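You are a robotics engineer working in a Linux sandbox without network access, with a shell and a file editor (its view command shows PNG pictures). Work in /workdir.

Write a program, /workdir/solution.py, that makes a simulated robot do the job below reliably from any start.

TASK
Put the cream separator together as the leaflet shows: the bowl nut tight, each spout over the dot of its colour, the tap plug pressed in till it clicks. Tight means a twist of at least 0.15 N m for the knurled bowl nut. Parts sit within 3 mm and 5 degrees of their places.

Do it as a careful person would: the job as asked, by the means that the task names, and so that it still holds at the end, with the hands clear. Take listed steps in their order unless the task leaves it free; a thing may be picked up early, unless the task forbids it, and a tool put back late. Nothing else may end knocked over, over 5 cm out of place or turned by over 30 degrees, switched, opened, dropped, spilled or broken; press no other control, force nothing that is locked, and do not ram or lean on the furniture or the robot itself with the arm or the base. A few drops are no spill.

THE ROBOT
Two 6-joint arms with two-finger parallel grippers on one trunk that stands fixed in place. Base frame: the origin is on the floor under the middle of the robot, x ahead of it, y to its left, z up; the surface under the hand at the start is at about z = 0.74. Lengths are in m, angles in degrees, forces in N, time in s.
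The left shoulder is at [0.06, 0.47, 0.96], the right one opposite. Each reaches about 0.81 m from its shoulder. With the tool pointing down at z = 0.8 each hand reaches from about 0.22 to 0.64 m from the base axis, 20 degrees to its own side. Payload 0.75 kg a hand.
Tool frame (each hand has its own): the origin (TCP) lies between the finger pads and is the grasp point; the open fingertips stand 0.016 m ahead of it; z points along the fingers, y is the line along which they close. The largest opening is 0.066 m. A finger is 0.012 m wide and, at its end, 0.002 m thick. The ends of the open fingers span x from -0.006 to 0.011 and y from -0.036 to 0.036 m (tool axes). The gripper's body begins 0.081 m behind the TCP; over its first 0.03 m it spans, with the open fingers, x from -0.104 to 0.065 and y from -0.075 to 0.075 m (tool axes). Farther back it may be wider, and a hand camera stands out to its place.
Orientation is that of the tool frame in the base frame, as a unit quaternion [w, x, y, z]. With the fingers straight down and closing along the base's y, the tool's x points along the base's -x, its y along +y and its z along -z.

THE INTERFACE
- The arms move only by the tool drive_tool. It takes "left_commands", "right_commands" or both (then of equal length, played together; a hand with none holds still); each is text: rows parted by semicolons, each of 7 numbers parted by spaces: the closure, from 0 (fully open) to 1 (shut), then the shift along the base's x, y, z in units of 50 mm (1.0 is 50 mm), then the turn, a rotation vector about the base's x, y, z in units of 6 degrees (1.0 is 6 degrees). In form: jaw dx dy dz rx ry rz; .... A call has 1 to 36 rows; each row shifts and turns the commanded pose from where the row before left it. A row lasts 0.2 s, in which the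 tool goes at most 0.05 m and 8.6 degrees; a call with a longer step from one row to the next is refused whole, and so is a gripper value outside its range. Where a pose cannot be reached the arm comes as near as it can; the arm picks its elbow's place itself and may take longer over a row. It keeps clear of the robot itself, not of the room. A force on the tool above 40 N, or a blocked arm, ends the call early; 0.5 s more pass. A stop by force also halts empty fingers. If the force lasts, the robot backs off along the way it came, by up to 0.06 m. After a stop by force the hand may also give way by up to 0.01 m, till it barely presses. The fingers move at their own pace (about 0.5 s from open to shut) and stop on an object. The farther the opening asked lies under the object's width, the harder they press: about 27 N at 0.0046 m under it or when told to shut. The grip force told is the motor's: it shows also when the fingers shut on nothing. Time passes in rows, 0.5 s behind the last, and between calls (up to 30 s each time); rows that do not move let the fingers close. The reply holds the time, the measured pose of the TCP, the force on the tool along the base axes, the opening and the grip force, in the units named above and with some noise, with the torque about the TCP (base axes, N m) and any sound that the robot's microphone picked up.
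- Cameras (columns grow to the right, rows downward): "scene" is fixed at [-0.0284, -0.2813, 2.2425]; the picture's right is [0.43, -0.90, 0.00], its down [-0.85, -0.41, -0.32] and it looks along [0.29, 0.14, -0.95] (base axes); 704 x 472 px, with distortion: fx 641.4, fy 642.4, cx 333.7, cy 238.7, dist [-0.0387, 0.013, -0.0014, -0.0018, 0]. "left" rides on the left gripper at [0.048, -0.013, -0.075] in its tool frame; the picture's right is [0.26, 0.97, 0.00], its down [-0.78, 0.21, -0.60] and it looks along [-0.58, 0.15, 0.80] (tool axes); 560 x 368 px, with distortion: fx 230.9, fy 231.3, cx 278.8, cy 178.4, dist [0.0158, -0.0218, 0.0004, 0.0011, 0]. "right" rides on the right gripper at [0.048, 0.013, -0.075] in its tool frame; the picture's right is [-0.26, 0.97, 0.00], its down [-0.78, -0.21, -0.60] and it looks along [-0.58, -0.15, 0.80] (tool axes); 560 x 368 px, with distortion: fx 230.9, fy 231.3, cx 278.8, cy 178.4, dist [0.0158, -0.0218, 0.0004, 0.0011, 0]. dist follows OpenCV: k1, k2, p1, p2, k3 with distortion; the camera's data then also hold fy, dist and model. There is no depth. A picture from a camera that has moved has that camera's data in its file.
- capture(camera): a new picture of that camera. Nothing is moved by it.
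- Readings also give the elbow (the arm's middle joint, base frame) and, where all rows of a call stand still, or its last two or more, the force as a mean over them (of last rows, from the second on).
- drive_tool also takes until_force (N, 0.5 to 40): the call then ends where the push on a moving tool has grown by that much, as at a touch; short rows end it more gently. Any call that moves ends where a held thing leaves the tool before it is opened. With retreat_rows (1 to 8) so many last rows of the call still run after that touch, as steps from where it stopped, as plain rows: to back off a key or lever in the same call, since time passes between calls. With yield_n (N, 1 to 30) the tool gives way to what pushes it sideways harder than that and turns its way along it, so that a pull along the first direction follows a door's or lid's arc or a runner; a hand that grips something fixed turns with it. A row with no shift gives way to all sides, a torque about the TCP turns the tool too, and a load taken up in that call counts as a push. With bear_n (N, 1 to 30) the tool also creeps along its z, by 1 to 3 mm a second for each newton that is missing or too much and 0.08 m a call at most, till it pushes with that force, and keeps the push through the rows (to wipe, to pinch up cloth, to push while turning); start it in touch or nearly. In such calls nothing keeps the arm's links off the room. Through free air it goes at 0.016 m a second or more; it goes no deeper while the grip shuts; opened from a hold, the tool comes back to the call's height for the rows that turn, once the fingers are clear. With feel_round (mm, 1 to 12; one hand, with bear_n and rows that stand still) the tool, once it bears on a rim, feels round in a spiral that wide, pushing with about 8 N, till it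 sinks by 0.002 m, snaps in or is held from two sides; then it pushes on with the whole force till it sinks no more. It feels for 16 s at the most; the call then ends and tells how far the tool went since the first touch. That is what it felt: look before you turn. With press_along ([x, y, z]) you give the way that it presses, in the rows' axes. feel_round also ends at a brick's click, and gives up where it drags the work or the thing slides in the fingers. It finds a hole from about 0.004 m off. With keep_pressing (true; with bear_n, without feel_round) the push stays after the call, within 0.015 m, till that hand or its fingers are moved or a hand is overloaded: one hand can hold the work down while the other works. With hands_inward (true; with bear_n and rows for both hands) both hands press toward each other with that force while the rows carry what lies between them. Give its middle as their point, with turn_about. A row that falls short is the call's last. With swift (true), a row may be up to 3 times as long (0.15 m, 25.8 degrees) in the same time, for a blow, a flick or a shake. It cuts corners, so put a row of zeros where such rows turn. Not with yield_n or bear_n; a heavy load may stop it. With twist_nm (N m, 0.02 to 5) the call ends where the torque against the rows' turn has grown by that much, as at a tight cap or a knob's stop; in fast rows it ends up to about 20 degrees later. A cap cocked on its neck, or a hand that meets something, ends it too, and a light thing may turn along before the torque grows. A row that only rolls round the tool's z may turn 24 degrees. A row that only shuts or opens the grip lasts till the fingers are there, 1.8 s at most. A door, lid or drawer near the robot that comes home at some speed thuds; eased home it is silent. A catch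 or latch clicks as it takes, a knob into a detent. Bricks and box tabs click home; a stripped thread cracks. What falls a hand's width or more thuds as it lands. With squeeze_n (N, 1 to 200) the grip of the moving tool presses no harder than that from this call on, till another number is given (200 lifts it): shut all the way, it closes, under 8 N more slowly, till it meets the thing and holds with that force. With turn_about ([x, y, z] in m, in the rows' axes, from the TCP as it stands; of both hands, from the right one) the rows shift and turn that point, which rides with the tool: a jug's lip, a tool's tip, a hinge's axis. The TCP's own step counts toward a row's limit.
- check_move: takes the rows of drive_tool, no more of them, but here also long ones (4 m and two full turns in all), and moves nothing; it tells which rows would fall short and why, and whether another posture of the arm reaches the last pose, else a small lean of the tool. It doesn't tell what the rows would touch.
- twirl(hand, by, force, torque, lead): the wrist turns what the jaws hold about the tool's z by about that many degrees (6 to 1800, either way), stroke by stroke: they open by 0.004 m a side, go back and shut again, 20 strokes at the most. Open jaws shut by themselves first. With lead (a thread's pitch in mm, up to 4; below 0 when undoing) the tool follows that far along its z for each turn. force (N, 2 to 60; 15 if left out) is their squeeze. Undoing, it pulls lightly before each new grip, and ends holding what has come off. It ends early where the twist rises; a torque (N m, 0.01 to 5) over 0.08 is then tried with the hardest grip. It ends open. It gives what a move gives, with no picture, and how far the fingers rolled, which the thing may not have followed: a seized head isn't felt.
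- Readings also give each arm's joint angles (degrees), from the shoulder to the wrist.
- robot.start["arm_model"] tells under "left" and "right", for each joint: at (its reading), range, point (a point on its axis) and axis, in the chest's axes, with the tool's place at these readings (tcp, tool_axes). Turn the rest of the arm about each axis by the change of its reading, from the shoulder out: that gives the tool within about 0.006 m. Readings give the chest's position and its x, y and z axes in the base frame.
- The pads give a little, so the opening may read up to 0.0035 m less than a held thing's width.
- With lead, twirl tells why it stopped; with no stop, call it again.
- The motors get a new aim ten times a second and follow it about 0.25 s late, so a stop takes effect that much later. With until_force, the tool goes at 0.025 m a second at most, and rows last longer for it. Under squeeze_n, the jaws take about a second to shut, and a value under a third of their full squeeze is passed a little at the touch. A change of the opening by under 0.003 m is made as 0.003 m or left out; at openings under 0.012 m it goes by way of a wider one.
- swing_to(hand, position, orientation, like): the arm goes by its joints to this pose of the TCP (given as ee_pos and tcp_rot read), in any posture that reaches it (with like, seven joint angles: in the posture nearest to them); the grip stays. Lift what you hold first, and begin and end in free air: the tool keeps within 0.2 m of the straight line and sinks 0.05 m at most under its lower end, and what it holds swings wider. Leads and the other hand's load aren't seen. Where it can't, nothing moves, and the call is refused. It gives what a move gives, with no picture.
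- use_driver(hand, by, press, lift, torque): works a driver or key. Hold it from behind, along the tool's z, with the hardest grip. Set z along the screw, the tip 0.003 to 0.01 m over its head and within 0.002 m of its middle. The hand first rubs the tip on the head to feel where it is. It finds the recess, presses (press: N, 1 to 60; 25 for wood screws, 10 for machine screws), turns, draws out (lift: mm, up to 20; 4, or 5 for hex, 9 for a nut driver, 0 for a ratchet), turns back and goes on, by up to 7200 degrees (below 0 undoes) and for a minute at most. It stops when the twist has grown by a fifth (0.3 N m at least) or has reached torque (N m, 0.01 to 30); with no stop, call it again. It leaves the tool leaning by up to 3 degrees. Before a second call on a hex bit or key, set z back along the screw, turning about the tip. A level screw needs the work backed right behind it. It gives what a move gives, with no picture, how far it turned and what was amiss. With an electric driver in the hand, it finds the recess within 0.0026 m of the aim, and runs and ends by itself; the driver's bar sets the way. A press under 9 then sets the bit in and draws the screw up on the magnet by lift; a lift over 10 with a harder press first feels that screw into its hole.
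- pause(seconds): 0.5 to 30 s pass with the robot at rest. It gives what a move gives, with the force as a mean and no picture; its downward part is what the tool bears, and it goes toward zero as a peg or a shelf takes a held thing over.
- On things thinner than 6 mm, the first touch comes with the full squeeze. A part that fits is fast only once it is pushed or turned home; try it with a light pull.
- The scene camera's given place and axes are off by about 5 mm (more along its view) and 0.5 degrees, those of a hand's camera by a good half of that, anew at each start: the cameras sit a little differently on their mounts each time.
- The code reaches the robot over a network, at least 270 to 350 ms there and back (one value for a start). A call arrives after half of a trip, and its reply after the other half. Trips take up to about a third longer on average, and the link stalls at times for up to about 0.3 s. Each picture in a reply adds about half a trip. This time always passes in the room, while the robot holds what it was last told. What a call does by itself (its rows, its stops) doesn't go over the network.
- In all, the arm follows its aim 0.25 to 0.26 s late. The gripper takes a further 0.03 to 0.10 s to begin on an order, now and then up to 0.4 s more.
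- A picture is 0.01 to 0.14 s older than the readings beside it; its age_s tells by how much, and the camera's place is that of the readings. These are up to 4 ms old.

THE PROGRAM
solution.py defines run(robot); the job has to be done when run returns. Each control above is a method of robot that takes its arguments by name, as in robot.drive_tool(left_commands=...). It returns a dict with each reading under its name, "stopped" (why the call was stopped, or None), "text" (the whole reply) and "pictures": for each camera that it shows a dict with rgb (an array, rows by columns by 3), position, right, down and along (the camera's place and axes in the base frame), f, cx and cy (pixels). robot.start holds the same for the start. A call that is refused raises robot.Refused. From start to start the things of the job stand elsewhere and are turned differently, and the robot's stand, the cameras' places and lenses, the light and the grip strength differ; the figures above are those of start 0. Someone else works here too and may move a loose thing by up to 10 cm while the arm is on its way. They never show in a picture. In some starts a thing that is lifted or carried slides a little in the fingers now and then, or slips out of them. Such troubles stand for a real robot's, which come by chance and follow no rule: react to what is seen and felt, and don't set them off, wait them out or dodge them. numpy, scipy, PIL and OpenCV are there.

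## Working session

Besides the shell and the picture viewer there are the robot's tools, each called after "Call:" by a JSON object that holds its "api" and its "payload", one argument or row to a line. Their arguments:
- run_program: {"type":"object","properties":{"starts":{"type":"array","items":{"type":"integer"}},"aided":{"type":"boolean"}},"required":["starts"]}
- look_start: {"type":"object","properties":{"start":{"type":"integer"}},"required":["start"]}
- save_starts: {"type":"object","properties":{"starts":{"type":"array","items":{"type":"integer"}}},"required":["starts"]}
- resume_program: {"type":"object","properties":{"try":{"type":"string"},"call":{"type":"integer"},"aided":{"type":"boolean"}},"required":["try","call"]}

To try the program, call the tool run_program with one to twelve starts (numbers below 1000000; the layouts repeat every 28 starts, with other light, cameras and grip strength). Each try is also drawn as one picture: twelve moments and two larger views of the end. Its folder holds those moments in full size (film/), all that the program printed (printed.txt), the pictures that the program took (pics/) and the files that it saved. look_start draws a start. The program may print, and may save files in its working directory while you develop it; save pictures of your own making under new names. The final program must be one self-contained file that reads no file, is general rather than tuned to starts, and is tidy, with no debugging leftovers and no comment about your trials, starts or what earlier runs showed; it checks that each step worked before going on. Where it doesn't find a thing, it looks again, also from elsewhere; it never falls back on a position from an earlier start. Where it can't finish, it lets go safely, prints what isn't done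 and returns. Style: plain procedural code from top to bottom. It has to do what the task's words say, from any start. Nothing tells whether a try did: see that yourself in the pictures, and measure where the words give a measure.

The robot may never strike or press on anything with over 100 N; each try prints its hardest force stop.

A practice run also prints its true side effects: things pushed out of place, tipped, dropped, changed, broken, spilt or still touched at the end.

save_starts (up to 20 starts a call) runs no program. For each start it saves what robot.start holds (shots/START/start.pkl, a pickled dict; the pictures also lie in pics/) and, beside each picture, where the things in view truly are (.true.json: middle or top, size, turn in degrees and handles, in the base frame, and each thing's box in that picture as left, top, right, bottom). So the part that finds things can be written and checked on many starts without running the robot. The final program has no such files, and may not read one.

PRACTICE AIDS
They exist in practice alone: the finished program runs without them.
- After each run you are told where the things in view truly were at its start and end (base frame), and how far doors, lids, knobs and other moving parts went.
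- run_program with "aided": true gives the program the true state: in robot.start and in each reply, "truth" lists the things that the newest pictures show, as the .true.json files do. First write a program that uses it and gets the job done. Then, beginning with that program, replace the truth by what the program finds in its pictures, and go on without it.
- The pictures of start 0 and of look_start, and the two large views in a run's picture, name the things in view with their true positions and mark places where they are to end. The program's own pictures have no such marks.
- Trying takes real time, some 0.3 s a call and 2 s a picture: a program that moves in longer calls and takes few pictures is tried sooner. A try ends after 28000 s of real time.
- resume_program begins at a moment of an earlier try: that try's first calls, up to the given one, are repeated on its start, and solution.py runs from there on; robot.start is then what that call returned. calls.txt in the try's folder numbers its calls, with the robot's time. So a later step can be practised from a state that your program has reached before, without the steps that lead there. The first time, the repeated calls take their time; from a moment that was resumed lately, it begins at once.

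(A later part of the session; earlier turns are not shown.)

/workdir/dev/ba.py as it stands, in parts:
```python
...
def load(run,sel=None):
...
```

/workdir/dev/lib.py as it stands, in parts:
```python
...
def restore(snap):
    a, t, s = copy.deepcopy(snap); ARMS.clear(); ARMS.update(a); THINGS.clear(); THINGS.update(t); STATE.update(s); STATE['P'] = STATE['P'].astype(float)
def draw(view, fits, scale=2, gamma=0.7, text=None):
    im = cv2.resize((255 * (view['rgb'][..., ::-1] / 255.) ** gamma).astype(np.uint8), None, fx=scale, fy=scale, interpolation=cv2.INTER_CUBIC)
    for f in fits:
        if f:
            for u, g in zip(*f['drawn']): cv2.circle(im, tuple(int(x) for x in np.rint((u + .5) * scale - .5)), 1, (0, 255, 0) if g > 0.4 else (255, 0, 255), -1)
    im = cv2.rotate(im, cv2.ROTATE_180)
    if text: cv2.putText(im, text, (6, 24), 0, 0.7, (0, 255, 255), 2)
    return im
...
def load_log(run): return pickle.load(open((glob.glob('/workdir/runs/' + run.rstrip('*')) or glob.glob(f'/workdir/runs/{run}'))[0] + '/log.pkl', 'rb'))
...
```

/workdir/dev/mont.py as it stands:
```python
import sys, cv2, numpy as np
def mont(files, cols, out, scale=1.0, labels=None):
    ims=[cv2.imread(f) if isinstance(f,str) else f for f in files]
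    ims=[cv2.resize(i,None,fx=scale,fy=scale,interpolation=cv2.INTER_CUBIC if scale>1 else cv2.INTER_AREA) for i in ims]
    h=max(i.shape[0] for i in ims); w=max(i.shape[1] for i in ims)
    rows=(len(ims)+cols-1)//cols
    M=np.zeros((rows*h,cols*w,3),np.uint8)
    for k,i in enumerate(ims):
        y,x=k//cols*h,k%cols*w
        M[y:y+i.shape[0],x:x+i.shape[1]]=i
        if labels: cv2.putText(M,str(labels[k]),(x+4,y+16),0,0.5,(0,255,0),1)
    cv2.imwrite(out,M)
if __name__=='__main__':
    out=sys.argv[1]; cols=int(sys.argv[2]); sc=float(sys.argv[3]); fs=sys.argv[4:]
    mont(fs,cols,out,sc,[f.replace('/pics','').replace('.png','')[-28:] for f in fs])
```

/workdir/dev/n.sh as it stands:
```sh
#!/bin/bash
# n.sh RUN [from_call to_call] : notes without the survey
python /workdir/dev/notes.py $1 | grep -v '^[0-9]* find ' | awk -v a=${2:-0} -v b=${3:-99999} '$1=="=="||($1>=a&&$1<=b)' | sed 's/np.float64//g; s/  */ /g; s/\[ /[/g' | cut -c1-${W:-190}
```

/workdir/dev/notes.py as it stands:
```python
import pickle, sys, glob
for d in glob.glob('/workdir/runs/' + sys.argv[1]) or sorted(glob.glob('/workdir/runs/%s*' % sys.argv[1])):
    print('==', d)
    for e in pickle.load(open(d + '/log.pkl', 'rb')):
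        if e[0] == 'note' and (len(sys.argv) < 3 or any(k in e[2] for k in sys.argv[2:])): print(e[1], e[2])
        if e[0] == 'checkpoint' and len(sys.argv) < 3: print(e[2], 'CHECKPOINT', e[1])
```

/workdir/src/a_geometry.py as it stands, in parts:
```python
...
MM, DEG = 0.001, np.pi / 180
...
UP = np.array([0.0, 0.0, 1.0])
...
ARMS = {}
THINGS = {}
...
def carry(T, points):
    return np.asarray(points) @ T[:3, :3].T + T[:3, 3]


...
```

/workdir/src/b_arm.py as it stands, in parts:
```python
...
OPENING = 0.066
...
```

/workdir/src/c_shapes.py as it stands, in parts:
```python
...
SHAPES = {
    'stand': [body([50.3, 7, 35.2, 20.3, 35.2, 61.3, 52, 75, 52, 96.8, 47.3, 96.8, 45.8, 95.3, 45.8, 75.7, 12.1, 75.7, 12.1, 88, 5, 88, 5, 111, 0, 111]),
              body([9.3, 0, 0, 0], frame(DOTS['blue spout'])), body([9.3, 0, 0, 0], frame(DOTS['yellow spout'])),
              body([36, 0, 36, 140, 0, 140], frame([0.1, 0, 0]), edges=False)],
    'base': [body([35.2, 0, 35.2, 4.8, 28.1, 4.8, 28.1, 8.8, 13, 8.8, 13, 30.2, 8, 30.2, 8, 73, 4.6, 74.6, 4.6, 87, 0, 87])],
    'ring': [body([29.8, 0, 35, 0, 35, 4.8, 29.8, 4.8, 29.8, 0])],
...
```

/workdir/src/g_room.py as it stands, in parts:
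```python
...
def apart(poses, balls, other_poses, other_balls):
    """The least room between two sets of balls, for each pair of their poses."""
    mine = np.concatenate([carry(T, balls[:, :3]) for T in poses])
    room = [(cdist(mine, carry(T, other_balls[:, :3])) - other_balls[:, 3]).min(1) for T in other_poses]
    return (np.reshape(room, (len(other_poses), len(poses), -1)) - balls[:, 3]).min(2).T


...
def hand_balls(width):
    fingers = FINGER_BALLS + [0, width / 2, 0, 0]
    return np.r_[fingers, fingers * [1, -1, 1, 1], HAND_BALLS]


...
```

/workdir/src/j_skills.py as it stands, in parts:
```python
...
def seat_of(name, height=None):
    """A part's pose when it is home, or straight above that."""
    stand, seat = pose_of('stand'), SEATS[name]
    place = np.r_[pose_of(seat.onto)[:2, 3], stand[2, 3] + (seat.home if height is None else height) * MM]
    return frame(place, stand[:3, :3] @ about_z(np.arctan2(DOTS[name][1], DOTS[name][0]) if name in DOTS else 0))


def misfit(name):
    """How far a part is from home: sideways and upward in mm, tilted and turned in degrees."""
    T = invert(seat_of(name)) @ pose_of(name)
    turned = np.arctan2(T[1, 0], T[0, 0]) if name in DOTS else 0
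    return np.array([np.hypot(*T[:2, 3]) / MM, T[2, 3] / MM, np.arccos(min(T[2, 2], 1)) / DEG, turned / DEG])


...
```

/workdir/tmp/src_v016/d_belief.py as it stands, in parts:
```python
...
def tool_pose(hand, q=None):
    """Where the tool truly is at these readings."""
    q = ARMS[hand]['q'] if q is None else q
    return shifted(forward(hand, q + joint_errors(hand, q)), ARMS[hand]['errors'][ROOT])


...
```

View /workdir/tmp/m.png

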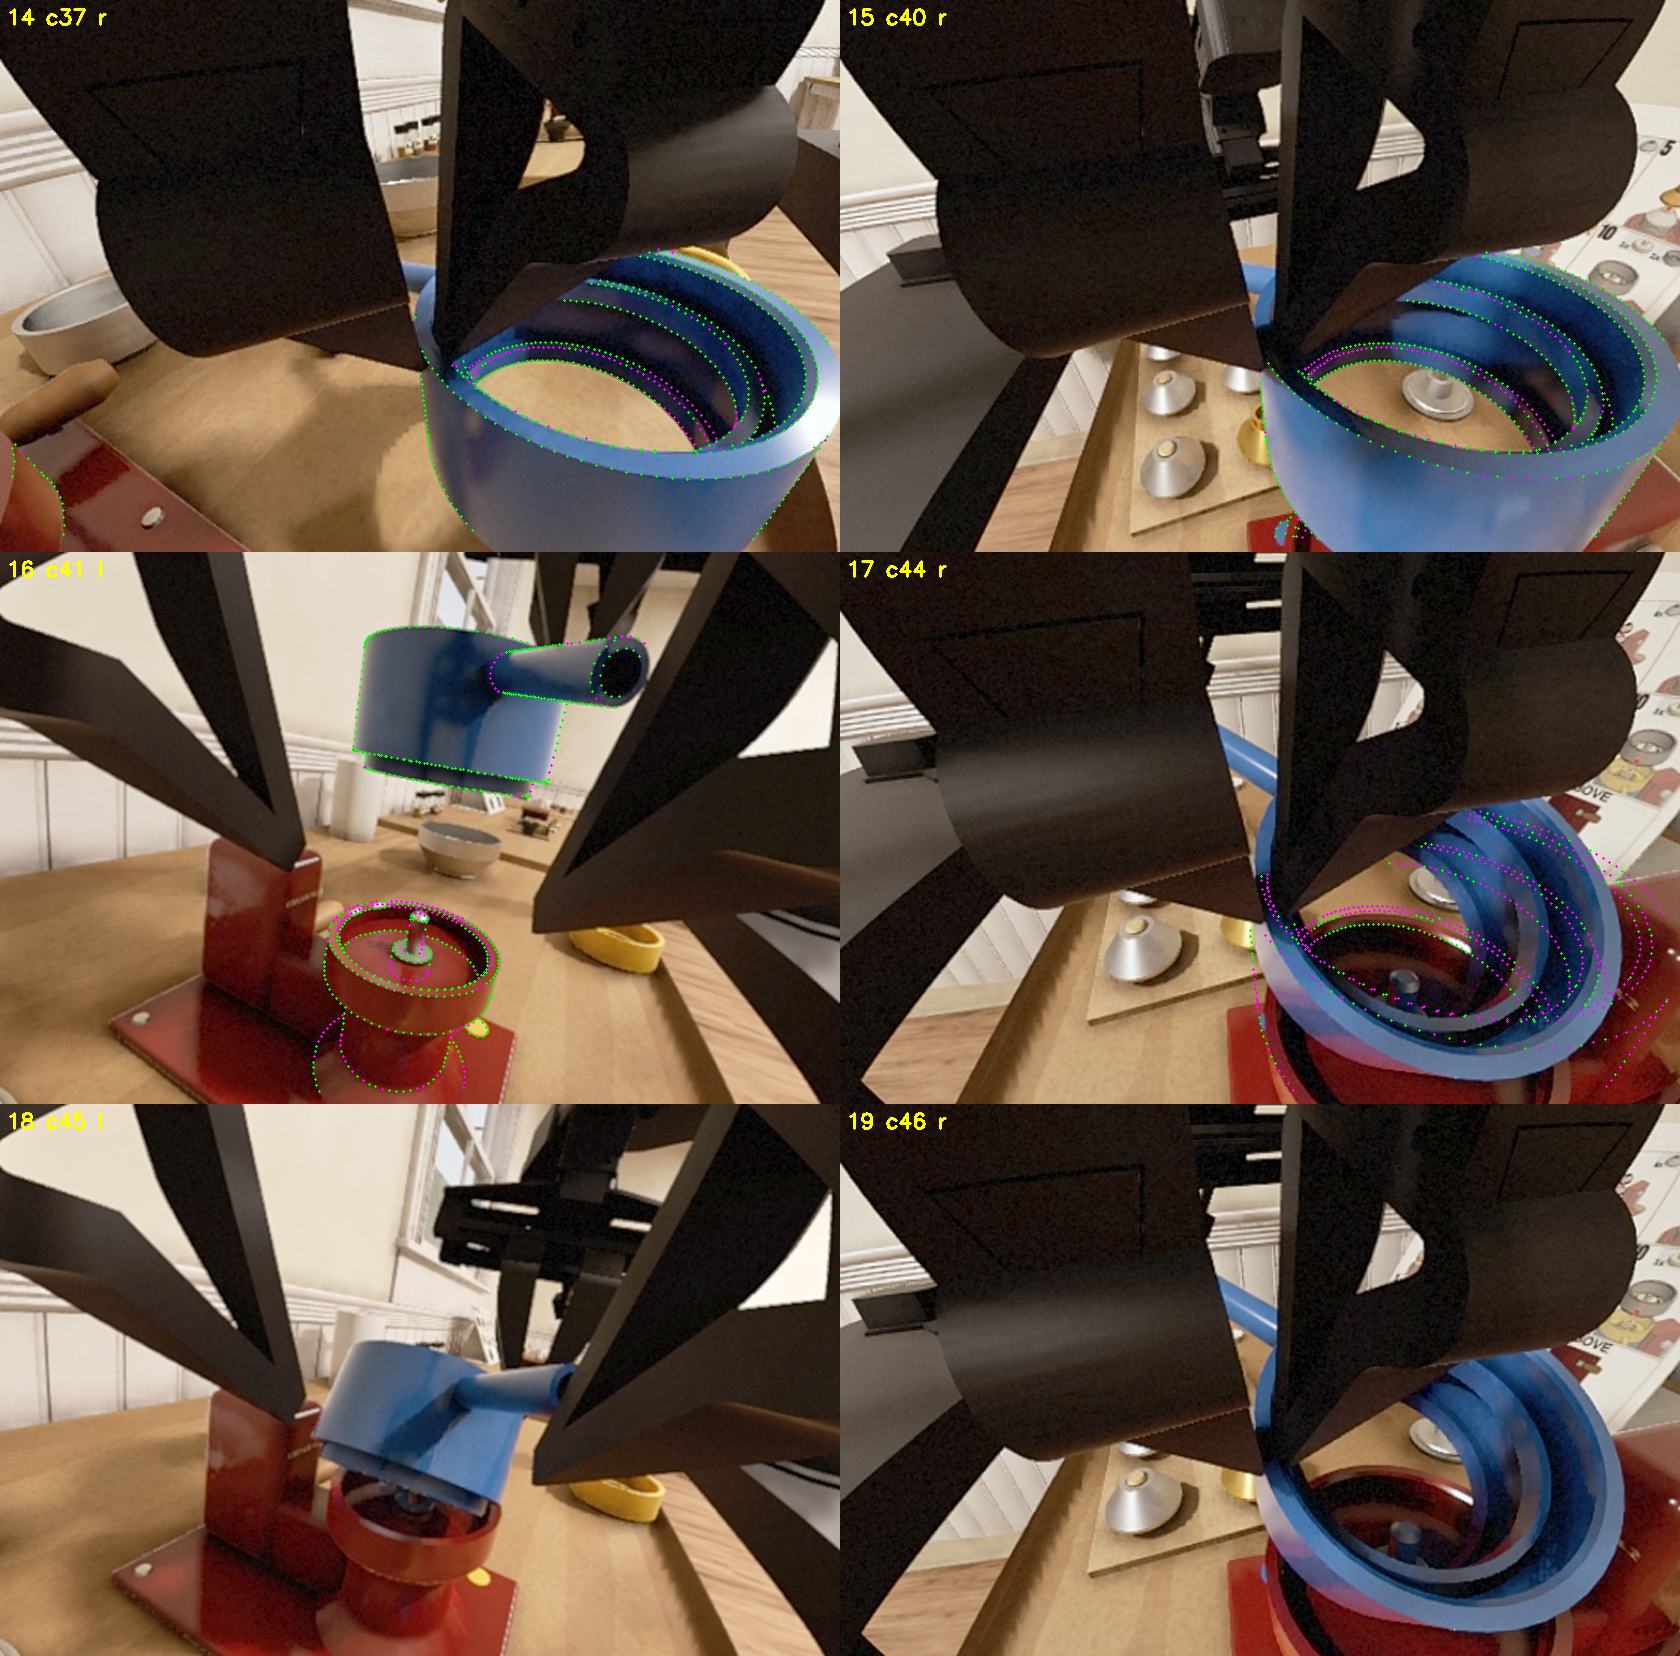

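```bash
cd /workdir && cat > dev/t20.py <<'EOF'
exec(open('/workdir/dev/lib.py').read())
for run in sys.argv[1:]:
    L=load_log(run); print(run)
    P=[e for e in L if e[0]=='picture']
    for k,e in enumerate(P):
        if k<14 or k>19: continue
        restore(e[3]); n='blue spout'
        print(k,e[5],e[1],THINGS[n]['parent'], misfit(n).round(1), (ARMS['right']['q']/DEG).round(1), 'aim-q', ((ARMS['right']['aim']-ARMS['right']['q'])/DEG).round(2), ARMS['right']['way'])
EOF
python dev/t20.py 018_start2 018_start13 018_start17 018_start23; sed -n 38,48p runs/018_start2/calls.txt | cut -c1-600
```

```text
018_start2
14 37 right right [ 204.1  -39.8    0.5 -143.5] [ 56.7  27.1  95.8 -28.4  68.  114.2] aim-q [-0.06 -2.27 -0.76 -0.06  0.34 -0.21] [ 1. -1. -1.  1.  1. -1.]
15 40 right right [  1.1 104.1   1.   -0.3] [ 43.6  27.5  65.5  17.8  73.8 -59.6] aim-q [-0.11 -0.41 -0.37  0.31 -0.26 -0.34] [-1.  1. -1.  1.  1. -1.]
16 41 left right [  0.6 105.1   1.5  -0.7] [ 43.6  27.4  65.4  17.8  73.9 -59.5] aim-q [-0.19 -0.4  -0.34  0.33 -0.31 -0.4 ] [-1.  1. -1.  1.  1. -1.]
17 44 right right [ 2.  16.9  0.4  0.2] [ 43.5  30.1  78.9  20.7  57.5 -66.8] aim-q [-0.08 -0.04  0.25  0.19 -0.45 -0.04] [-1.  1.  1.  1. -1. -1.]
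18 45 left right [ 1.3 16.5  0.4  0.1] [ 43.6  30.   79.   20.8  57.5 -66.8] aim-q [-0.15 -0.01  0.17  0.12 -0.39 -0.07] [-1.  1.  1.  1. -1. -1.]
19 46 right right [ 1.3 16.5  0.4  0.1] [ 43.6  30.   79.   20.8  57.5 -66.8] aim-q [-0.15 -0.01  0.17  0.12 -0.39 -0.07] [-1.  1.  1.  1. -1. -1.]
018_start13
14 36 right right [170.4 -42.7   0.8  50. ] [ 23.2  20.3 108.   30.2  38.4 -64.7] aim-q [-0.13 -2.19 -1.   -0.07  0.35  0.21] [-1. -1. -1. -1.  1.  1.]
15 38 right right [  1.2 106.1   0.4  -0. ] [ 50.9  17.8  80.7 -13.9  60.   38.6] aim-q [ 0.04 -0.1  -0.77 -0.09 -0.03  0.02] [ 1.  1. -1. -1.  1.  1.]
16 39 left right [  0.6 107.1   0.5  -0.2] [ 50.9  17.9  80.5 -13.9  60.   38.7] aim-q [ 0.05 -0.17 -0.61 -0.03 -0.11 -0.06] [ 1.  1. -1. -1.  1.  1.]
17 42 right right [ 2.2 15.9  0.4 -0.6] [ 49.7  23.   90.8 -14.8  44.2  40.2] aim-q [ 0.23 -0.07  0.32 -0.42 -0.63  0.18] [ 1.  1.  1. -1. -1.  1.]
18 43 left right [ 2.9 15.7  0.4 -0.8] [ 49.7  23.1  90.7 -14.8  44.2  40.4] aim-q [ 0.25 -0.17  0.44 -0.38 -0.62  0.01] [ 1.  1.  1. -1. -1.  1.]
19 44 right right [ 2.9 15.7  0.4 -0.8] [ 49.7  23.1  90.7 -14.8  44.2  40.4] aim-q [ 0.25 -0.17  0.44 -0.38 -0.62  0.01] [ 1.  1.  1. -1. -1.  1.]
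018_start17
14 35 right right [ 208.6  -40.     0.4 -139.7] [ 44.2   8.8 122.8 -20.5  44.1  86.3] aim-q [-0.18 -1.91 -0.58 -0.02  0.28 -0.16] [-1. -1. -1.  1.  1. -1.]
15 38 right right [  0.4 104.9   0.9  -0. ] [ 35.4  17.4  79.1  14.6  78.5 -79.7] aim-q [-0.14 -0.29 -0.47  0.27 -0.13 -0.23] [-1.  1. -1.  1.  1. -1.]
16 39 left right [  1.1 105.7   1.3  -0.3] [ 35.4  17.7  78.7  14.5  78.6 -79.6] aim-q [-0.2  -0.51 -0.09  0.34 -0.25 -0.36] [-1.  1. -1.  1.  1. -1.]
17 42 right right [ 1.  12.6  0.2  0.2] [ 35.1  21.3  92.   15.7  61.2 -86.1] aim-q [ 0.17 -0.    0.05  0.28 -0.21  0.  ] [ 1.  1.  1.  1. -1. -1.]
18 43 left right [ 1.5 12.4  0.2  0.1] [ 35.2  21.5  91.7  15.6  61.4 -85.9] aim-q [ 0.1  -0.19  0.37  0.37 -0.37 -0.22] [ 1.  1.  1.  1. -1. -1.]
19 44 right right [ 1.5 12.4  0.2  0.1] [ 35.2  21.5  91.7  15.6  61.4 -85.9] aim-q [ 0.1  -0.19  0.37  0.37 -0.37 -0.22] [ 1.  1.  1.  1. -1. -1.]
018_start23
14 31 right None [ 192.1  -88.9    0.2 -140.8] [ 48.5  27.1  96.5 -31.1  61.2 108.3] aim-q [ 0.14 -0.1  -0.64 -0.39 -0.28  0.3 ] [ 1.  1. -1. -1. -1.  1.]
15 33 right None [ 192.1  -88.9    0.2 -140.8] [ 49.7 -11.4 114.2  -5.3  72.8  40.2] aim-q [ 0.13 -1.45  0.08  0.02  0.1  -0.22] [ 1. -1.  1.  1.  1. -1.]
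16 35 right None [ 250.2  -88.8    0.2 -142. ] [ 54.1  18.7 110.9 -31.4  58.2 117.5] aim-q [ 0.13 -0.06 -0.62 -0.28 -0.09  0.17] [ 1.  1. -1. -1. -1.  1.]
17 37 right None [ 250.8  -88.7    0.3 -142.8] [ 52.   21.7 112.6 -33.3  53.6 119.4] aim-q [-0.14 -0.05  0.08 -0.15 -0.03  0.07] [-1.  1.  1. -1. -1.  1.]
18 42 right right [ 252.   -38.5    0.6 -142.7] [ 50.5  18.  111.9 -31.8  56.9 114.9] aim-q [ 0.1  -2.   -0.53 -0.21  0.19  0.09] [ 1. -1. -1.  1.  1. -1.]
19 45 right right [  3.  104.9   0.6  -0.5] [ 35.9  28.   65.5  19.2  74.  -64.2] aim-q [-0.09 -0.32 -0.5   0.37 -0.08 -0.34] [-1.  1. -1.  1.  1. -1.]
38 106.0 s drive_tool
39 107.5 s drive_tool
40 107.8 s capture
41 108.4 s capture
42 110.1 s drive_tool
43 113.8 s drive_tool
44 114.1 s capture
45 115.3 s capture
46 115.8 s capture
```

```bash
cd /workdir && cat > dev/replies.py <<'EOF'
# replies.py RUN from to [hand]
import pickle, sys, glob, numpy as np
L=pickle.load(open((glob.glob('/workdir/runs/'+sys.argv[1]) or glob.glob('/workdir/runs/'+sys.argv[1]+'*'))[0]+'/log.pkl','rb'))
t0,t1=float(sys.argv[2]),float(sys.argv[3]); hs=sys.argv[4:] or ['left','right']
for e in L:
    if e[0]=='reply' and t0<=e[1]['time']<=t1:
        r=e[1]; print(r['time'], *['%s %s w%.1f g%.0f F%s'%(h[0],(np.array(r[h+'_ee_pos'])*1000).round(1),r[h+'_gripper_width']*1000,r[h+'_grip_force'],r[h+'_contact_force']) for h in hs], r.get('stopped') or '', r.get('heard') or '')
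    if e[0]=='capture keys' and 'keys' in sys.argv: print(e[1])
EOF
python dev/replies.py 018_start2 98 120 right; echo; python dev/replies.py 018_start13 92 120 right; echo;  python dev/replies.py 018_start17 96 120 right; python - <<'EOF'
import pickle
L=pickle.load(open('/workdir/runs/018_start2/log.pkl','rb'))
print([e[1] for e in L if e[0]=='capture keys'][0])
print([e[1]['text'] for e in L if e[0]=='reply'][-4][:1500])
EOF
```

```text
106.0 r [ 405.   -61.5 1016.4] w5.4 g31 F[-14.5, -13.2, -7.8]  
107.5 r [408.7 -57.4 998.3] w5.4 g31 F[-14.2, -13.1, -7.1]  
110.1 r [407.4 -58.  991. ] w5.4 g31 F[15.6, 13.7, 2.5]  
113.8 r [407.4 -57.9 908.6] w5.3 g31 F[2.9, 2.1, 8.9]  

92.6 r [ 450.6 -234.7  853.6] w5.5 g34 F[0.9, 1.5, -9.2]  
99.8 r [ 419.4  -93.  1002.5] w5.5 g33 F[-8.1, -10.5, -5.0]  
102.3 r [424.6 -95.2 994.9] w5.5 g33 F[0.2, 2.4, 3.5]  
106.0 r [425.3 -93.9 910.6] w7.3 g33 F[1.9, -1.5, 5.5]  

102.7 r [ 408.6 -162.1 1001.5] w5.7 g25 F[-11.4, -7.3, -5.5]  
103.8 r [ 408.8 -162.  1001.6] w5.7 g25 F[-11.7, -7.4, -4.5]  
106.5 r [ 409.6 -164.8  992.8] w5.7 g25 F[12.2, 9.5, 0.8]  
110.3 r [ 410.2 -166.   906.5] w5.5 g25 F[2.7, 0.3, 6.1]  
['stopped', 'text', 'taken', 'truth', 'pictures']
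time: 106.0
left_ee_pos: [0.4235, 0.0587, 0.9249]
left_tcp_rot: [0.298, 0.608, 0.707, -0.205]
left_contact_force: [-1.8, 2.9, 1.4]
left_wrist_torque: [0.04, 0.02, -0.03]
left_gripper_width: 0.066
left_grip_force: 0.1
left_joint angles: [40.5, 22.3, 0.0, 96.0, 44.7, 33.2, -73.0]
left_elbow: [0.1879, 0.3599, 1.2151]
right_ee_pos: [0.405, -0.0615, 1.0164]
right_tcp_rot: [-0.145, 0.733, -0.652, -0.13]
right_contact_force: [-14.5, -13.2, -7.8]
right_wrist_torque: [0.12, -0.21, -0.11]
right_gripper_width: 0.0054
right_grip_force: 31.0
right_joint angles: [43.9, 24.7, 0.0, 66.6, 16.8, 73.6, -55.5]
right_elbow: [0.1891, -0.3458, 1.208]
right joints allow a turn about the tool's z of: [230.0, -110.0]
chest position: [-0.0, 0.0, 0.9599]
chest axes: [[1.0, 0.0, 0.0], [0.0, 1.0, 0.0], [0.0, 0.0, 1.0]]
```

```bash
cd /workdir && python - <<'EOF'
exec(open('/workdir/dev/lib.py').read())
ims=[]
for run in ['018_start13','018_start17','018_start23']:
    L=load_log(run); P=[e for e in L if e[0]=='picture']
    for e in (P[-5],P[-3],P[-2]): ims.append(draw({'rgb':e[2]['rgb']},[],1,0.6,f'{run[4:]} c{e[5]} {e[1][0]}'))
    print(run,[ (t['name'],t['centre'],t['foot_top_z'],t['tilt']) for t in (P[-2][4]['things'] if isinstance(P[-2][4],dict) else P[-2][4]) if 'skim' in t['name']])
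mont(ims,3,'/workdir/tmp/m.png')
EOF
```

```text
018_start13 [('skim milk spout', [0.386, -0.021, 0.896], [0.843, 0.95], 18)]
018_start17 [('skim milk spout', [0.435, -0.118, 0.883], [0.816, 0.95], 25)]
018_start23 [('skim milk spout', [0.489, -0.068, 0.886], [0.811, 0.962], 31)]
```

View /workdir/tmp/m.png

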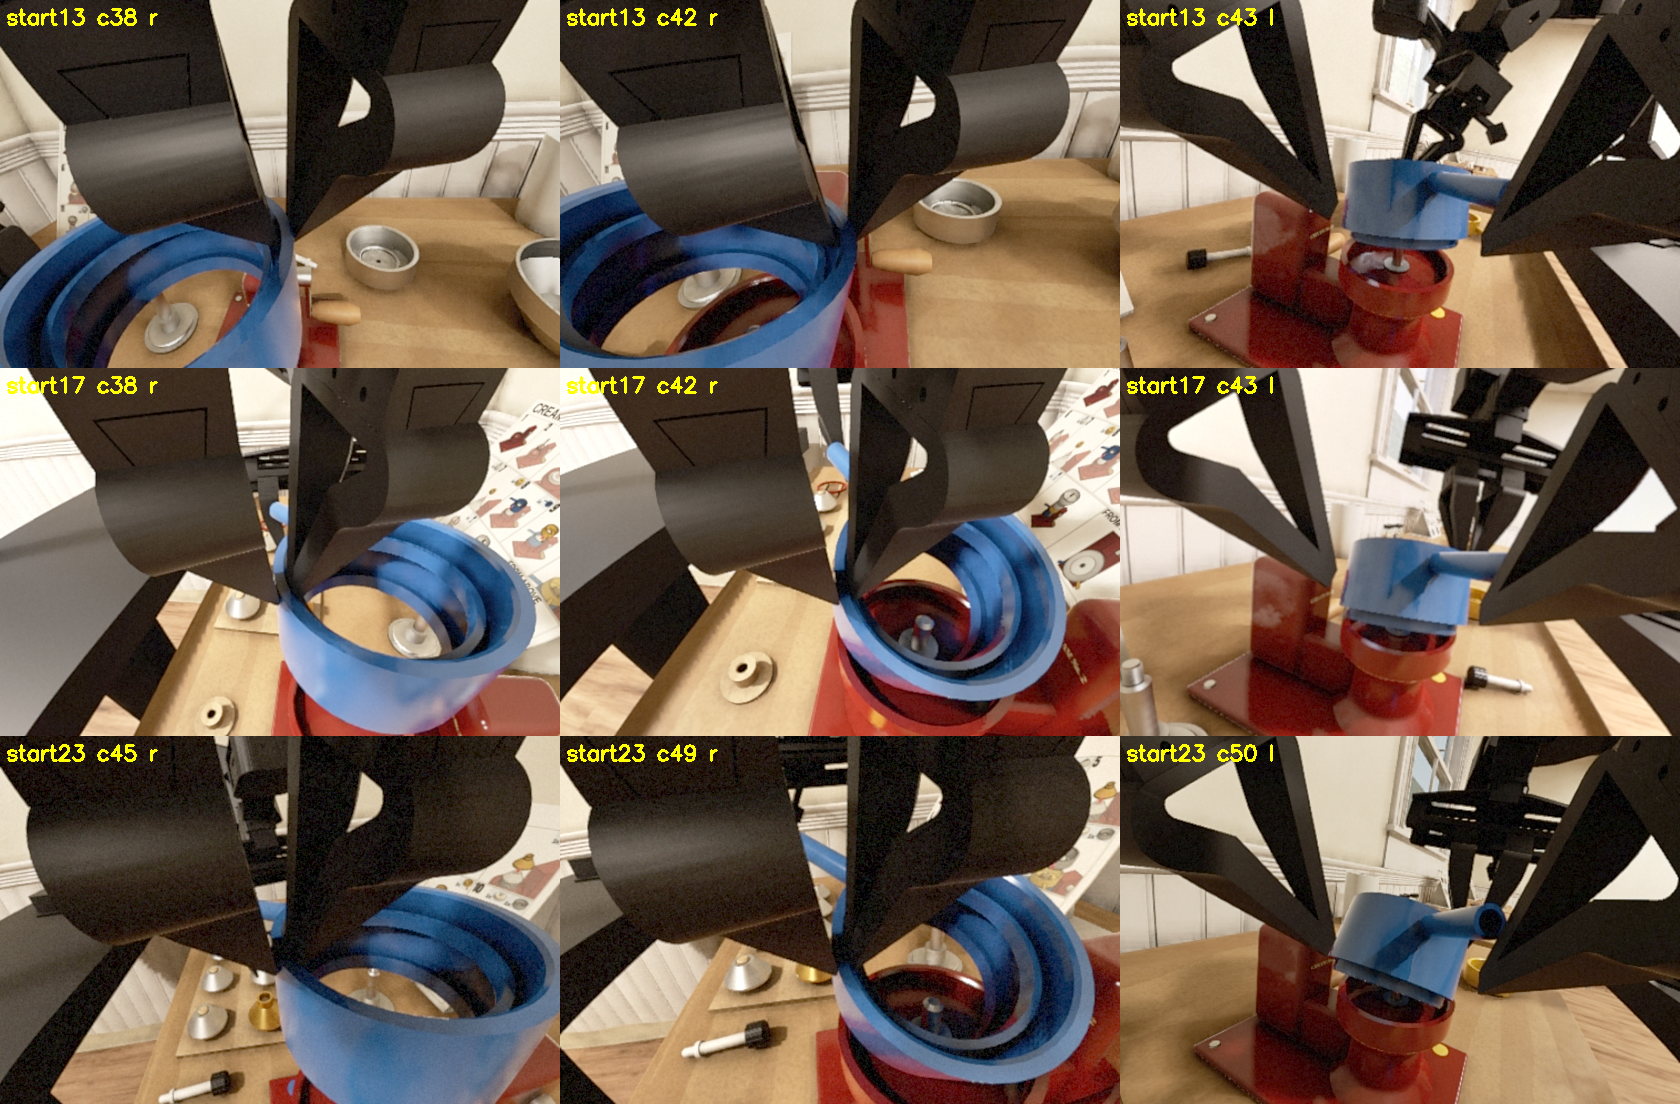

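```bash
cd /workdir && python - <<'EOF'
exec(open('/workdir/dev/lib.py').read())
for s in (2,13,17,23,24,27,15,0):
    L=load_log('018_start%d'%s); P=[e for e in L if e[0]=='picture' and e[1]=='left' and e[3][1].get('blue spout',{}).get('parent')=='right']
    restore(P[0][3]); pts=carry(SHAPES['blue spout'][1]['place'],np.outer(np.arange(56,118,4)*MM,UP))
    b=np.c_[pts,np.full(len(pts),0.007)]
    print(s, (apart([seat_of('blue spout',h) for h in range(190,89,-10)],b,[tool_pose('left')],hand_balls(OPENING)).ravel()/MM).round(0))
EOF
W=170 dev/n.sh 018_start24 98 150 | grep -v post; dev/n.sh 018_start7 50 80; dev/n.sh 018_start5; dev/n.sh 018_start8
```

```text
2 [ 3.  1. -2. -1. -5. -4. -0.  8. 18. 28. 37.]
13 [ 1. -1. -1. -3. -2.  1.  1.  6. 15. 24. 33.]
17 [ 2.  1.  0. -3. -1. -3. -2.  3. 11. 21. 30.]
23 [ 0. -2. -2. -6. -4. -5. -5.  0. 10. 20. 30.]
24 [ 4.  6.  6.  7.  9. 10. 11. 14. 18. 25. 34.]
27 [ 5.  7.  7.  6.  9. 10. 11. 14. 20. 27. 35.]
15 [ 4.  4.  6.  4.  7.  8.  9. 12. 19. 27. 35.]
0 [ 81.  88.  94.  99. 104. 110. 116. 123. 130. 137. 145.]
== /workdir/runs/018_start24
99 hunted
99 sight chamber 0.62 moved [-1.4 0.5 -0.3 -0.7 -0.4 0.9] [None, None, None] w 5.30
101 sight chamber 0.66 moved [-0.1 0. -0.1 0.1 -0. 0.4] [None, None, None] w 5.30
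102 watch l chamber 0.75 [0.68, 0.79, 0.55] [0.9 27.4 0.1 0. ] [0.7 27.7 0.1 0. ]
104 sight chamber 0.69 moved [-0.1 -0. -0.1 0.1 -0. 0.2] [None, None, None] w 5.30
105 watch l chamber 0.82 [0.63, 0.8, 0.58] [1.3 13.7 0.2 0. ] [1.3 13.4 0.3 0. ]
106 down to 4.00 [-0.1 0. 6.1] [1.2, 2.2, 5.4]
107 down to 1.50 [-0.2 1.6 2. ] [1.7, 0.3, 5.0]
108 watch l chamber 0.89 [0.65, 0.77, 0.65] [1.6 2. 0.2 0. ] [1.9 2.1 0.4 0. ]
111 inspect l chamber 0.93 [0.66, 0.79, 0.74] [1.3 1.1 0.2 0. ] [(0.4), (-0.1)]
113 inspect r chamber 0.68 [0.72, 0.6, 0.66] [0.6 1. 0.2 0. ] [(0.4), (-0.6)]
113 DONE chamber [('skim milk ', [0.337, -0.124], [0.829, 0.887], 125.0, 0), ('cream spou', [0.338, -0.175], [0.879, 0.921], -126.0, 0), ('float cham', [0.357, -0.149], [
113 CHECKPOINT chamber
113 plan float left 40 5.28
117 take look float 0.57 [-0.6 1. 0.7 0.1 -0.2 0. ]
119 take look float 0.69 [-1.3 0.1 0.6 0.2 0.2 0. ]
121 closed [-0.4 1. 0.3] after [-0.8 1.3 0.2] width 12.70 30.70
123 hunted
123 sight float 0.70 moved [0. -0.1 -0.3 -0.1 0.6 -0.1] [None, None, None, None] w 12.70
125 sight float 0.69 moved [0.1 -0. 0.3 0.2 0.4 0. ] [None, None, None, 0.52] w 12.70
126 watch r float None [None, 0.77, 0.61, 0.59] [5.9 57.6 0.9 0. ] [6.1 57.2 0.9 0. ]
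129 hunted
129 sight float 0.60 moved [0.3 -0.4 -0. -0.7 -6.1 0.5] [None, None, 0.65, None] w 12.70
130 watch r float 0.52 [None, 0.79, 0.63, 0.66] [2.5 3.8 5.4 0. ] [2.3 3.9 5.4 0. ]
131 down to 2.00 [-2.8 -0.6 3.9] [-11.6, 22.9, 0.0]
132 watch r float 0.55 [None, 0.78, 0.65, 0.69] [2.6 4.4 0.7 0. ] [2.6 4.2 0.7 0. ]
134 watch r float 0.50 [None, 0.79, 0.68, 0.67] [2.3 9.5 0.1 0. ] [2.5 9.5 0.6 0. ]
135 down to 2.00 [0.3 -2.1 12.1] [10.9, -24.5, 3.7]
136 watch r float None [None, None, None, None] [2.1 12.2 0.8 0. ] [2.1 12.2 0.8 0. ]
138 watch r float None [None, None, None, None] [2.5 14.6 0.7 0. ] [2.5 14.6 0.7 0. ]
139 down to 2.00 [0.7 -0.6 13.8] [10.8, -19.8, 4.9]
140 watch r float None [None, None, None, None] [0.9 13.9 1.3 0. ] [0.9 13.9 1.3 0. ]
142 hunted
142 TROUBLE float it does not show in the hand
== /workdir/runs/018_start7
52 sight blue spout 0.66 moved [0. 0.1 0.1 -0.1 -0.1 0.3] [0.57] w 5.80
53 watch l blue spout 0.49 [0.58] [1.7 11.7 0.4 -0.4] [1.6 11.2 0.3 -0.5]
54 down to 4.00 [0.4 -0.8 4.2] [3.2, 2.5, 3.0]
55 down to 1.50 [-0.4 -1. 2.2] [1.6, 1.6, 2.2]
56 watch l blue spout 0.57 [0.55] [1.1 2.2 0.2 -0.3] [1.1 1.6 0.4 -0.1]
58 post left 0 [9.5 -inf -inf -inf 9.2 -inf -inf -inf -inf -inf 8.9 9.2 -inf -inf -inf -inf]
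59 inspect l blue spout 0.55 [0.59] [0.4 0.8 0.5 0.3] [(0.3)]
59 post right 6 [-inf -inf 8.6 8.8 8.6 9.2 9.5 8.6 9. 9.2 9.1 9.4 -inf 8.2 9.1 9.4]
61 inspect r blue spout 0.54 [0.5] [1. 0.5 0.6 0.1] [(0.1)]
61 DONE blue spout [('skim milk ', [0.336, -0.024], [0.829, 0.887], 125.0, 0), ('cream spou', [0.274, -0.434], [0.74, 0.782], 164.0, 0), ('float cham', [0.483, -0.252], [0.74, 0.786], -158.0
61 CHECKPOINT blue spout
61 plan yellow spout right 20 0.92
61 TROUBLE yellow spout there is no place to watch from
63 plan yellow spout right 20 0.92
63 TROUBLE yellow spout there is no place to watch from
65 plan yellow spout right 20 0.92
65 TROUBLE yellow spout there is no place to watch from
== /workdir/runs/018_start5
28 search plug left [270. 420. 1000.]
30 search plug left [270. 250. 1000.]
32 search plug left [580. 420. 1000.]
34 search plug right [580. -420. 1000.]
36 search plug left [270. 420. 1000.]
38 search plug left [580. 250. 1000.]
40 search plug right [580. -250. 1000.]
42 search plug left [380. 250. 1000.]
44 search plug left [270. -50. 1000.]
46 search plug left [380. 420. 1000.]
46 CRASH Traceback (most recent call last):
== /workdir/runs/018_start8
28 search chamber left [580. 250. 1000.]
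30 search chamber right [580. -250. 1000.]
32 search chamber left [490. 250. 1000.]
34 search chamber left [580. 420. 1000.]
36 search chamber left [380. 100. 1000.]
38 search chamber right [580. -420. 1000.]
40 search chamber left [270. -50. 1000.]
42 search chamber left [270. 250. 1000.]
44 search chamber left [580. 420. 1000.]
46 search chamber right [380. -250. 1000.]
46 CRASH Traceback (most recent call last):
```

```bash
cd /workdir && W=170 dev/n.sh 018_start15 110 180 | grep -v post | head -50; cat > dev/showc.py <<'EOF'
# showc.py RUN call,call,... [cols scale raw]  pictures by call number
exec(open('/workdir/dev/lib.py').read())
L=load_log(sys.argv[1]+'*'); idx=[i for i,e in enumerate(L) if e[0]=='picture']
if ':' in sys.argv[2]: a,b=map(int,sys.argv[2].split(':')); calls=range(a,b+1)
else: calls=[int(a) for a in sys.argv[2].split(',')]
cols=int(sys.argv[3]) if len(sys.argv)>3 else 3; scale=float(sys.argv[4]) if len(sys.argv)>4 else 1
ims=[]
for k,i in enumerate(idx):
    e=L[i]
    if e[5] in calls:
        fits=[f[2] for f in L[i+1:(idx+[len(L)])[k+1]] if f[0]=='fit' and f[2]][:14]
        ims.append(draw({'rgb':e[2]['rgb']},[] if 'raw' in sys.argv else fits,scale,0.6,f'c{e[5]} {e[1][0]}'))
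mont(ims,cols,'/workdir/tmp/m.png')
EOF
python dev/showc.py 018_start24 125,126,129,130,132,136 2 1.5
```

```text
== /workdir/runs/018_start15
111 hunted
111 sight float 0.71 moved [0.4 -0. -0.5 -0.2 1. 0. ] [None, None, None, None] w 12.70
113 hunted
113 sight float 0.63 moved [-0.2 -0.1 0.1 0.2 -0.5 -0. ] [None, None, None, 0.69] w 12.70
114 watch r float 0.63 [None, 0.86, 0.77, 0.68] [2.7 52.4 1. 0. ] [2.8 52. 0.7 0. ]
117 sight float 0.67 moved [-0.1 -0.1 0.3 0.7 -0.2 -0. ] [None, None, None, 0.73] w 12.70
118 watch r float 0.52 [None, 0.88, 0.78, 0.7] [0.6 9.7 0.9 0. ] [0.6 10.1 0.8 0. ]
119 down to 2.00 [0.2 -0.1 3.2] [1.4, -2.6, 3.4]
120 watch r float 0.60 [None, 0.88, 0.77, 0.73] [0.3 3.2 0.2 0. ] [0.5 3.2 0.5 0. ]
123 inspect r float 0.71 [None, 0.89, 0.79, 0.68] [0.3 2.1 4.1 0. ] [(-0.2), (-0.1)]
125 inspect l float 0.48 [None, None, 0.89, 0.62] [1. 2.7 3.6 0. ] [(-0.2), (-0.4)]
125 TROUBLE float it does not sit right
127 plan float right 15 0.83
130 take look float 0.51 [-1.5 -0.2 0.1 0.1 -0.3 0. ]
132 take look float 0.45 [2.5 2.3 -0.2 -0.8 0.3 -0. ]
136 closed [1.1 -1. 0.4] after [1.1 -1.2 0.3] width 12.30 31.30
138 hunted
138 sight float 0.73 moved [0.5 0.1 -0.5 -0.5 2.9 0.1] [None, None, None, 0.82] w 12.30
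140 hunted
140 sight float 0.61 moved [0.1 0.1 -0.4 -0.4 0.3 0.2] [None, None, None, 0.77] w 12.30
141 watch l float 0.51 [None, None, 0.88, 0.61] [1.1 51.2 0.6 0. ] [1.2 50.8 0.6 0. ]
144 sight float 0.69 moved [-0.1 0.1 0.3 -0.2 -0.4 -0.2] [None, None, None, 0.82] w 12.30
145 watch l float 0.53 [None, None, 0.86, 0.64] [0.6 10.7 0.8 0. ] [0.4 10.6 0.5 0. ]
146 down to 2.00 [1.1 -0.3 2.6] [4.0, 1.6, 10.5]
147 watch l float 0.40 [None, None, 0.87, 0.64] [1.2 2.6 0.2 0. ] [1.5 3.1 0.9 0. ]
150 inspect l float 0.62 [None, None, 0.86, 0.62] [0.3 2.1 4.2 0. ] [(-0.2), (-0.4)]
152 inspect r float 0.53 [None, 0.79, 0.85, 0.69] [0.7 2.3 3.3 0. ] [(-0.2), (-0.4)]
152 TROUBLE float it does not sit right
154 plan float right 15 0.81
156 take look float 0.64 [0.2 -0.5 0.1 0.8 0.4 0. ]
158 take look float 0.67 [-0.1 0.3 0.1 0.7 0.3 0. ]
161 closed [-1.2 0.6 -1. ] after [-1.6 0.5 -1.1] width 12.70 31.00
163 hunted
163 sight float 0.70 moved [-0.3 0.5 0.1 -1.5 -1.1 0.7] [None, None, None, 0.8] w 12.70
165 sight float 0.73 moved [-0. 0. 0. -0.1 0. 0. ] [None, None, None, 0.81] w 12.70
166 watch l float 0.53 [None, None, 0.82, 0.58] [0.3 51. 0.6 0. ] [0.5 50.7 0.4 0. ]
169 sight float 0.75 moved [0.1 0.1 -0. -0.2 0. 0.1] [None, None, None, 0.8] w 12.70
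170 watch l float 0.52 [None, None, 0.81, 0.6] [0.4 10.4 0.5 0. ] [0.5 10. 0.1 0. ]
171 down to 2.00 [0.7 -0.2 2.7] [0.9, 1.2, 7.4]
172 watch l float 0.55 [None, None, 0.83, 0.62] [0.8 2.7 0.2 0. ] [0.8 3.1 0.5 0. ]
175 inspect l float 0.66 [None, None, 0.82, 0.58] [0.1 2.1 4. 0. ] [(-0.3), (-0.6)]
177 inspect r float 0.53 [None, 0.83, 0.81, 0.66] [0.8 2. 3.6 0. ] [(0.1), (-0.6)]
177 TROUBLE float it does not sit right
```

View /workdir/tmp/m.png

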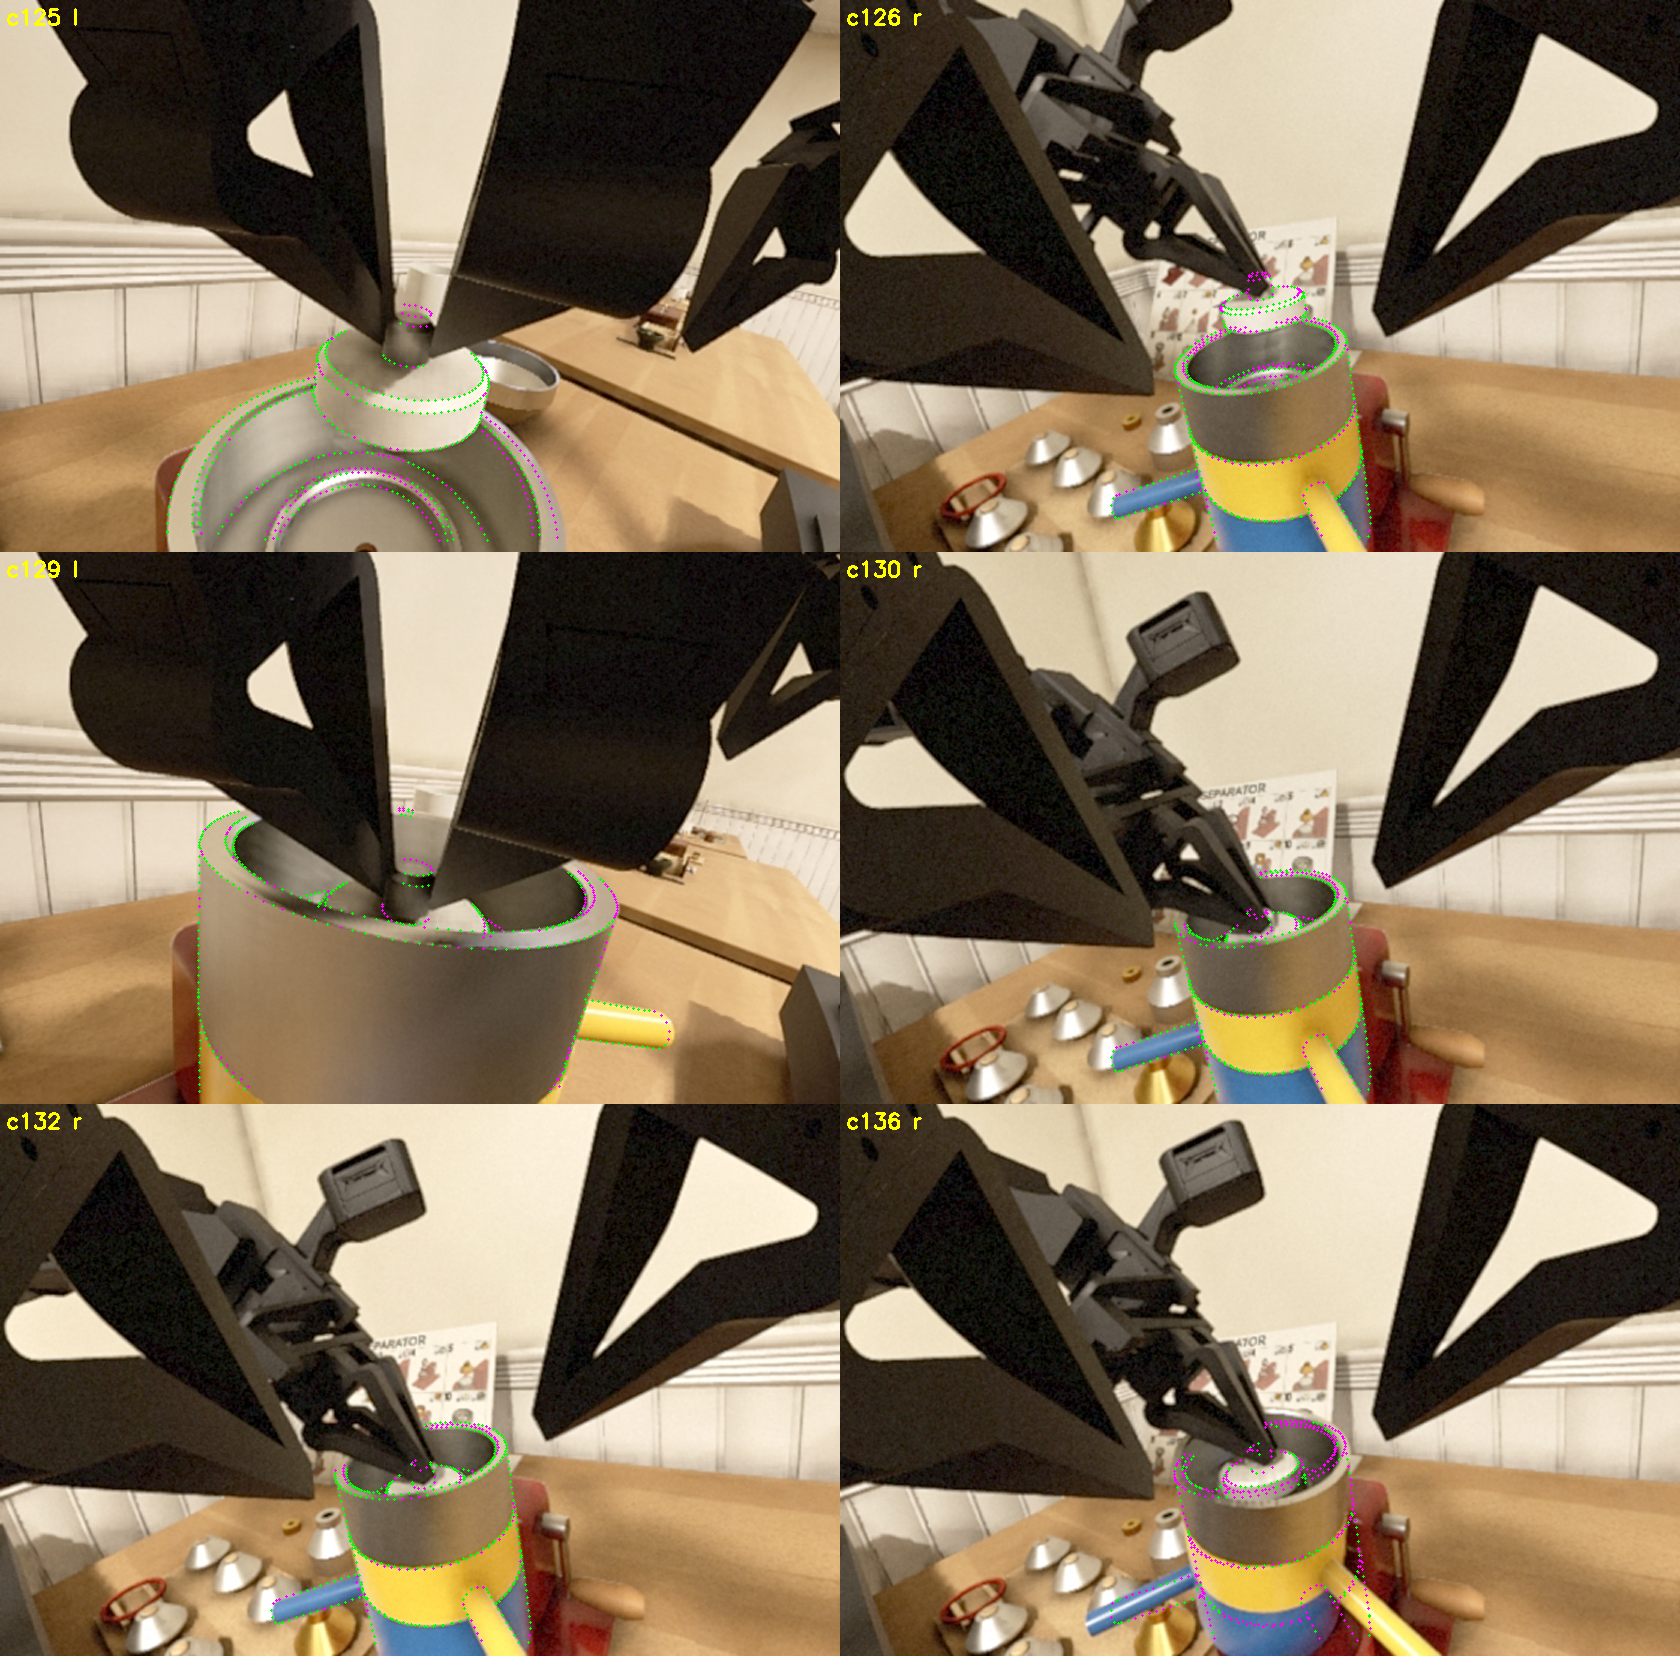

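```bash
cd /workdir && cat dev/crop.py; python - <<'EOF'
exec(open('/workdir/dev/lib.py').read())
ims=[]
for run,calls in (('018_start15',(123,125,150)),('018_start0',())):
    L=load_log(run); idx=[i for i,e in enumerate(L) if e[0]=='picture']
    for k,i in enumerate(idx):
        e=L[i]
        if e[5] in calls:
            print([(t['name'],t['centre'],t['foot_top_z'],t['tilt']) for t in (e[4]['things'] if isinstance(e[4],dict) else e[4]) if 'float' in t['name']])
            fits=[f[2] for f in L[i+1:(idx+[len(L)])[k+1]] if f[0]=='fit' and f[2] and f[1] in ('float','chamber')]
            c=fits[-1]['drawn'][0].mean(0); S=5
            for ff in ([],fits):
                im=draw({'rgb':e[2]['rgb']},ff,S,0.9); x=int((560-c[0])*S); y=int((368-c[1])*S)
                im=cv2.copyMakeBorder(im,400,400,400,400,0); ims.append(im[y+400-250:y+400+250,x+400-350:x+400+350])
mont(ims,2,'/workdir/tmp/m.png')
EOF
```

```text
# crop.py scale cols gamma RUN:idx:x0,y0,w,h ...   crops (in the upright picture's pixels) of logged pictures
import sys, pickle, glob, cv2, numpy as np
sys.path.insert(0,'/workdir/dev'); from mont import mont
sc=float(sys.argv[1]); cols=int(sys.argv[2]); g=float(sys.argv[3]); ims=[]; cache={}
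for a in sys.argv[4:]:
    run,i,b=a.split(':'); x,y,w,h=map(int,b.split(','))
    if run not in cache: cache[run]=[e for e in pickle.load(open(glob.glob('/workdir/runs/%s*'%run)[0]+'/log.pkl','rb')) if e[0]=='picture']
    im=cv2.rotate(cache[run][int(i)][2]['rgb'][...,::-1].copy(),cv2.ROTATE_180)[y:y+h,x:x+w]
    ims.append(cv2.resize((255*(im/255.)**g).astype(np.uint8),None,fx=sc,fy=sc,interpolation=cv2.INTER_CUBIC))
mont(ims,cols,'/workdir/tmp/m.png')
[('float chamber', [0.354, -0.1, 0.936], [0.913, 0.959], 0), ('milk float', [0.355, -0.1, 0.937], [0.924, 0.95], 0)]
[('float chamber', [0.354, -0.1, 0.936], [0.913, 0.959], 0), ('milk float', [0.355, -0.1, 0.937], [0.924, 0.95], 0)]
[('float chamber', [0.354, -0.1, 0.936], [0.913, 0.959], 0), ('milk float', [0.355, -0.1, 0.937], [0.924, 0.95], 0)]
```

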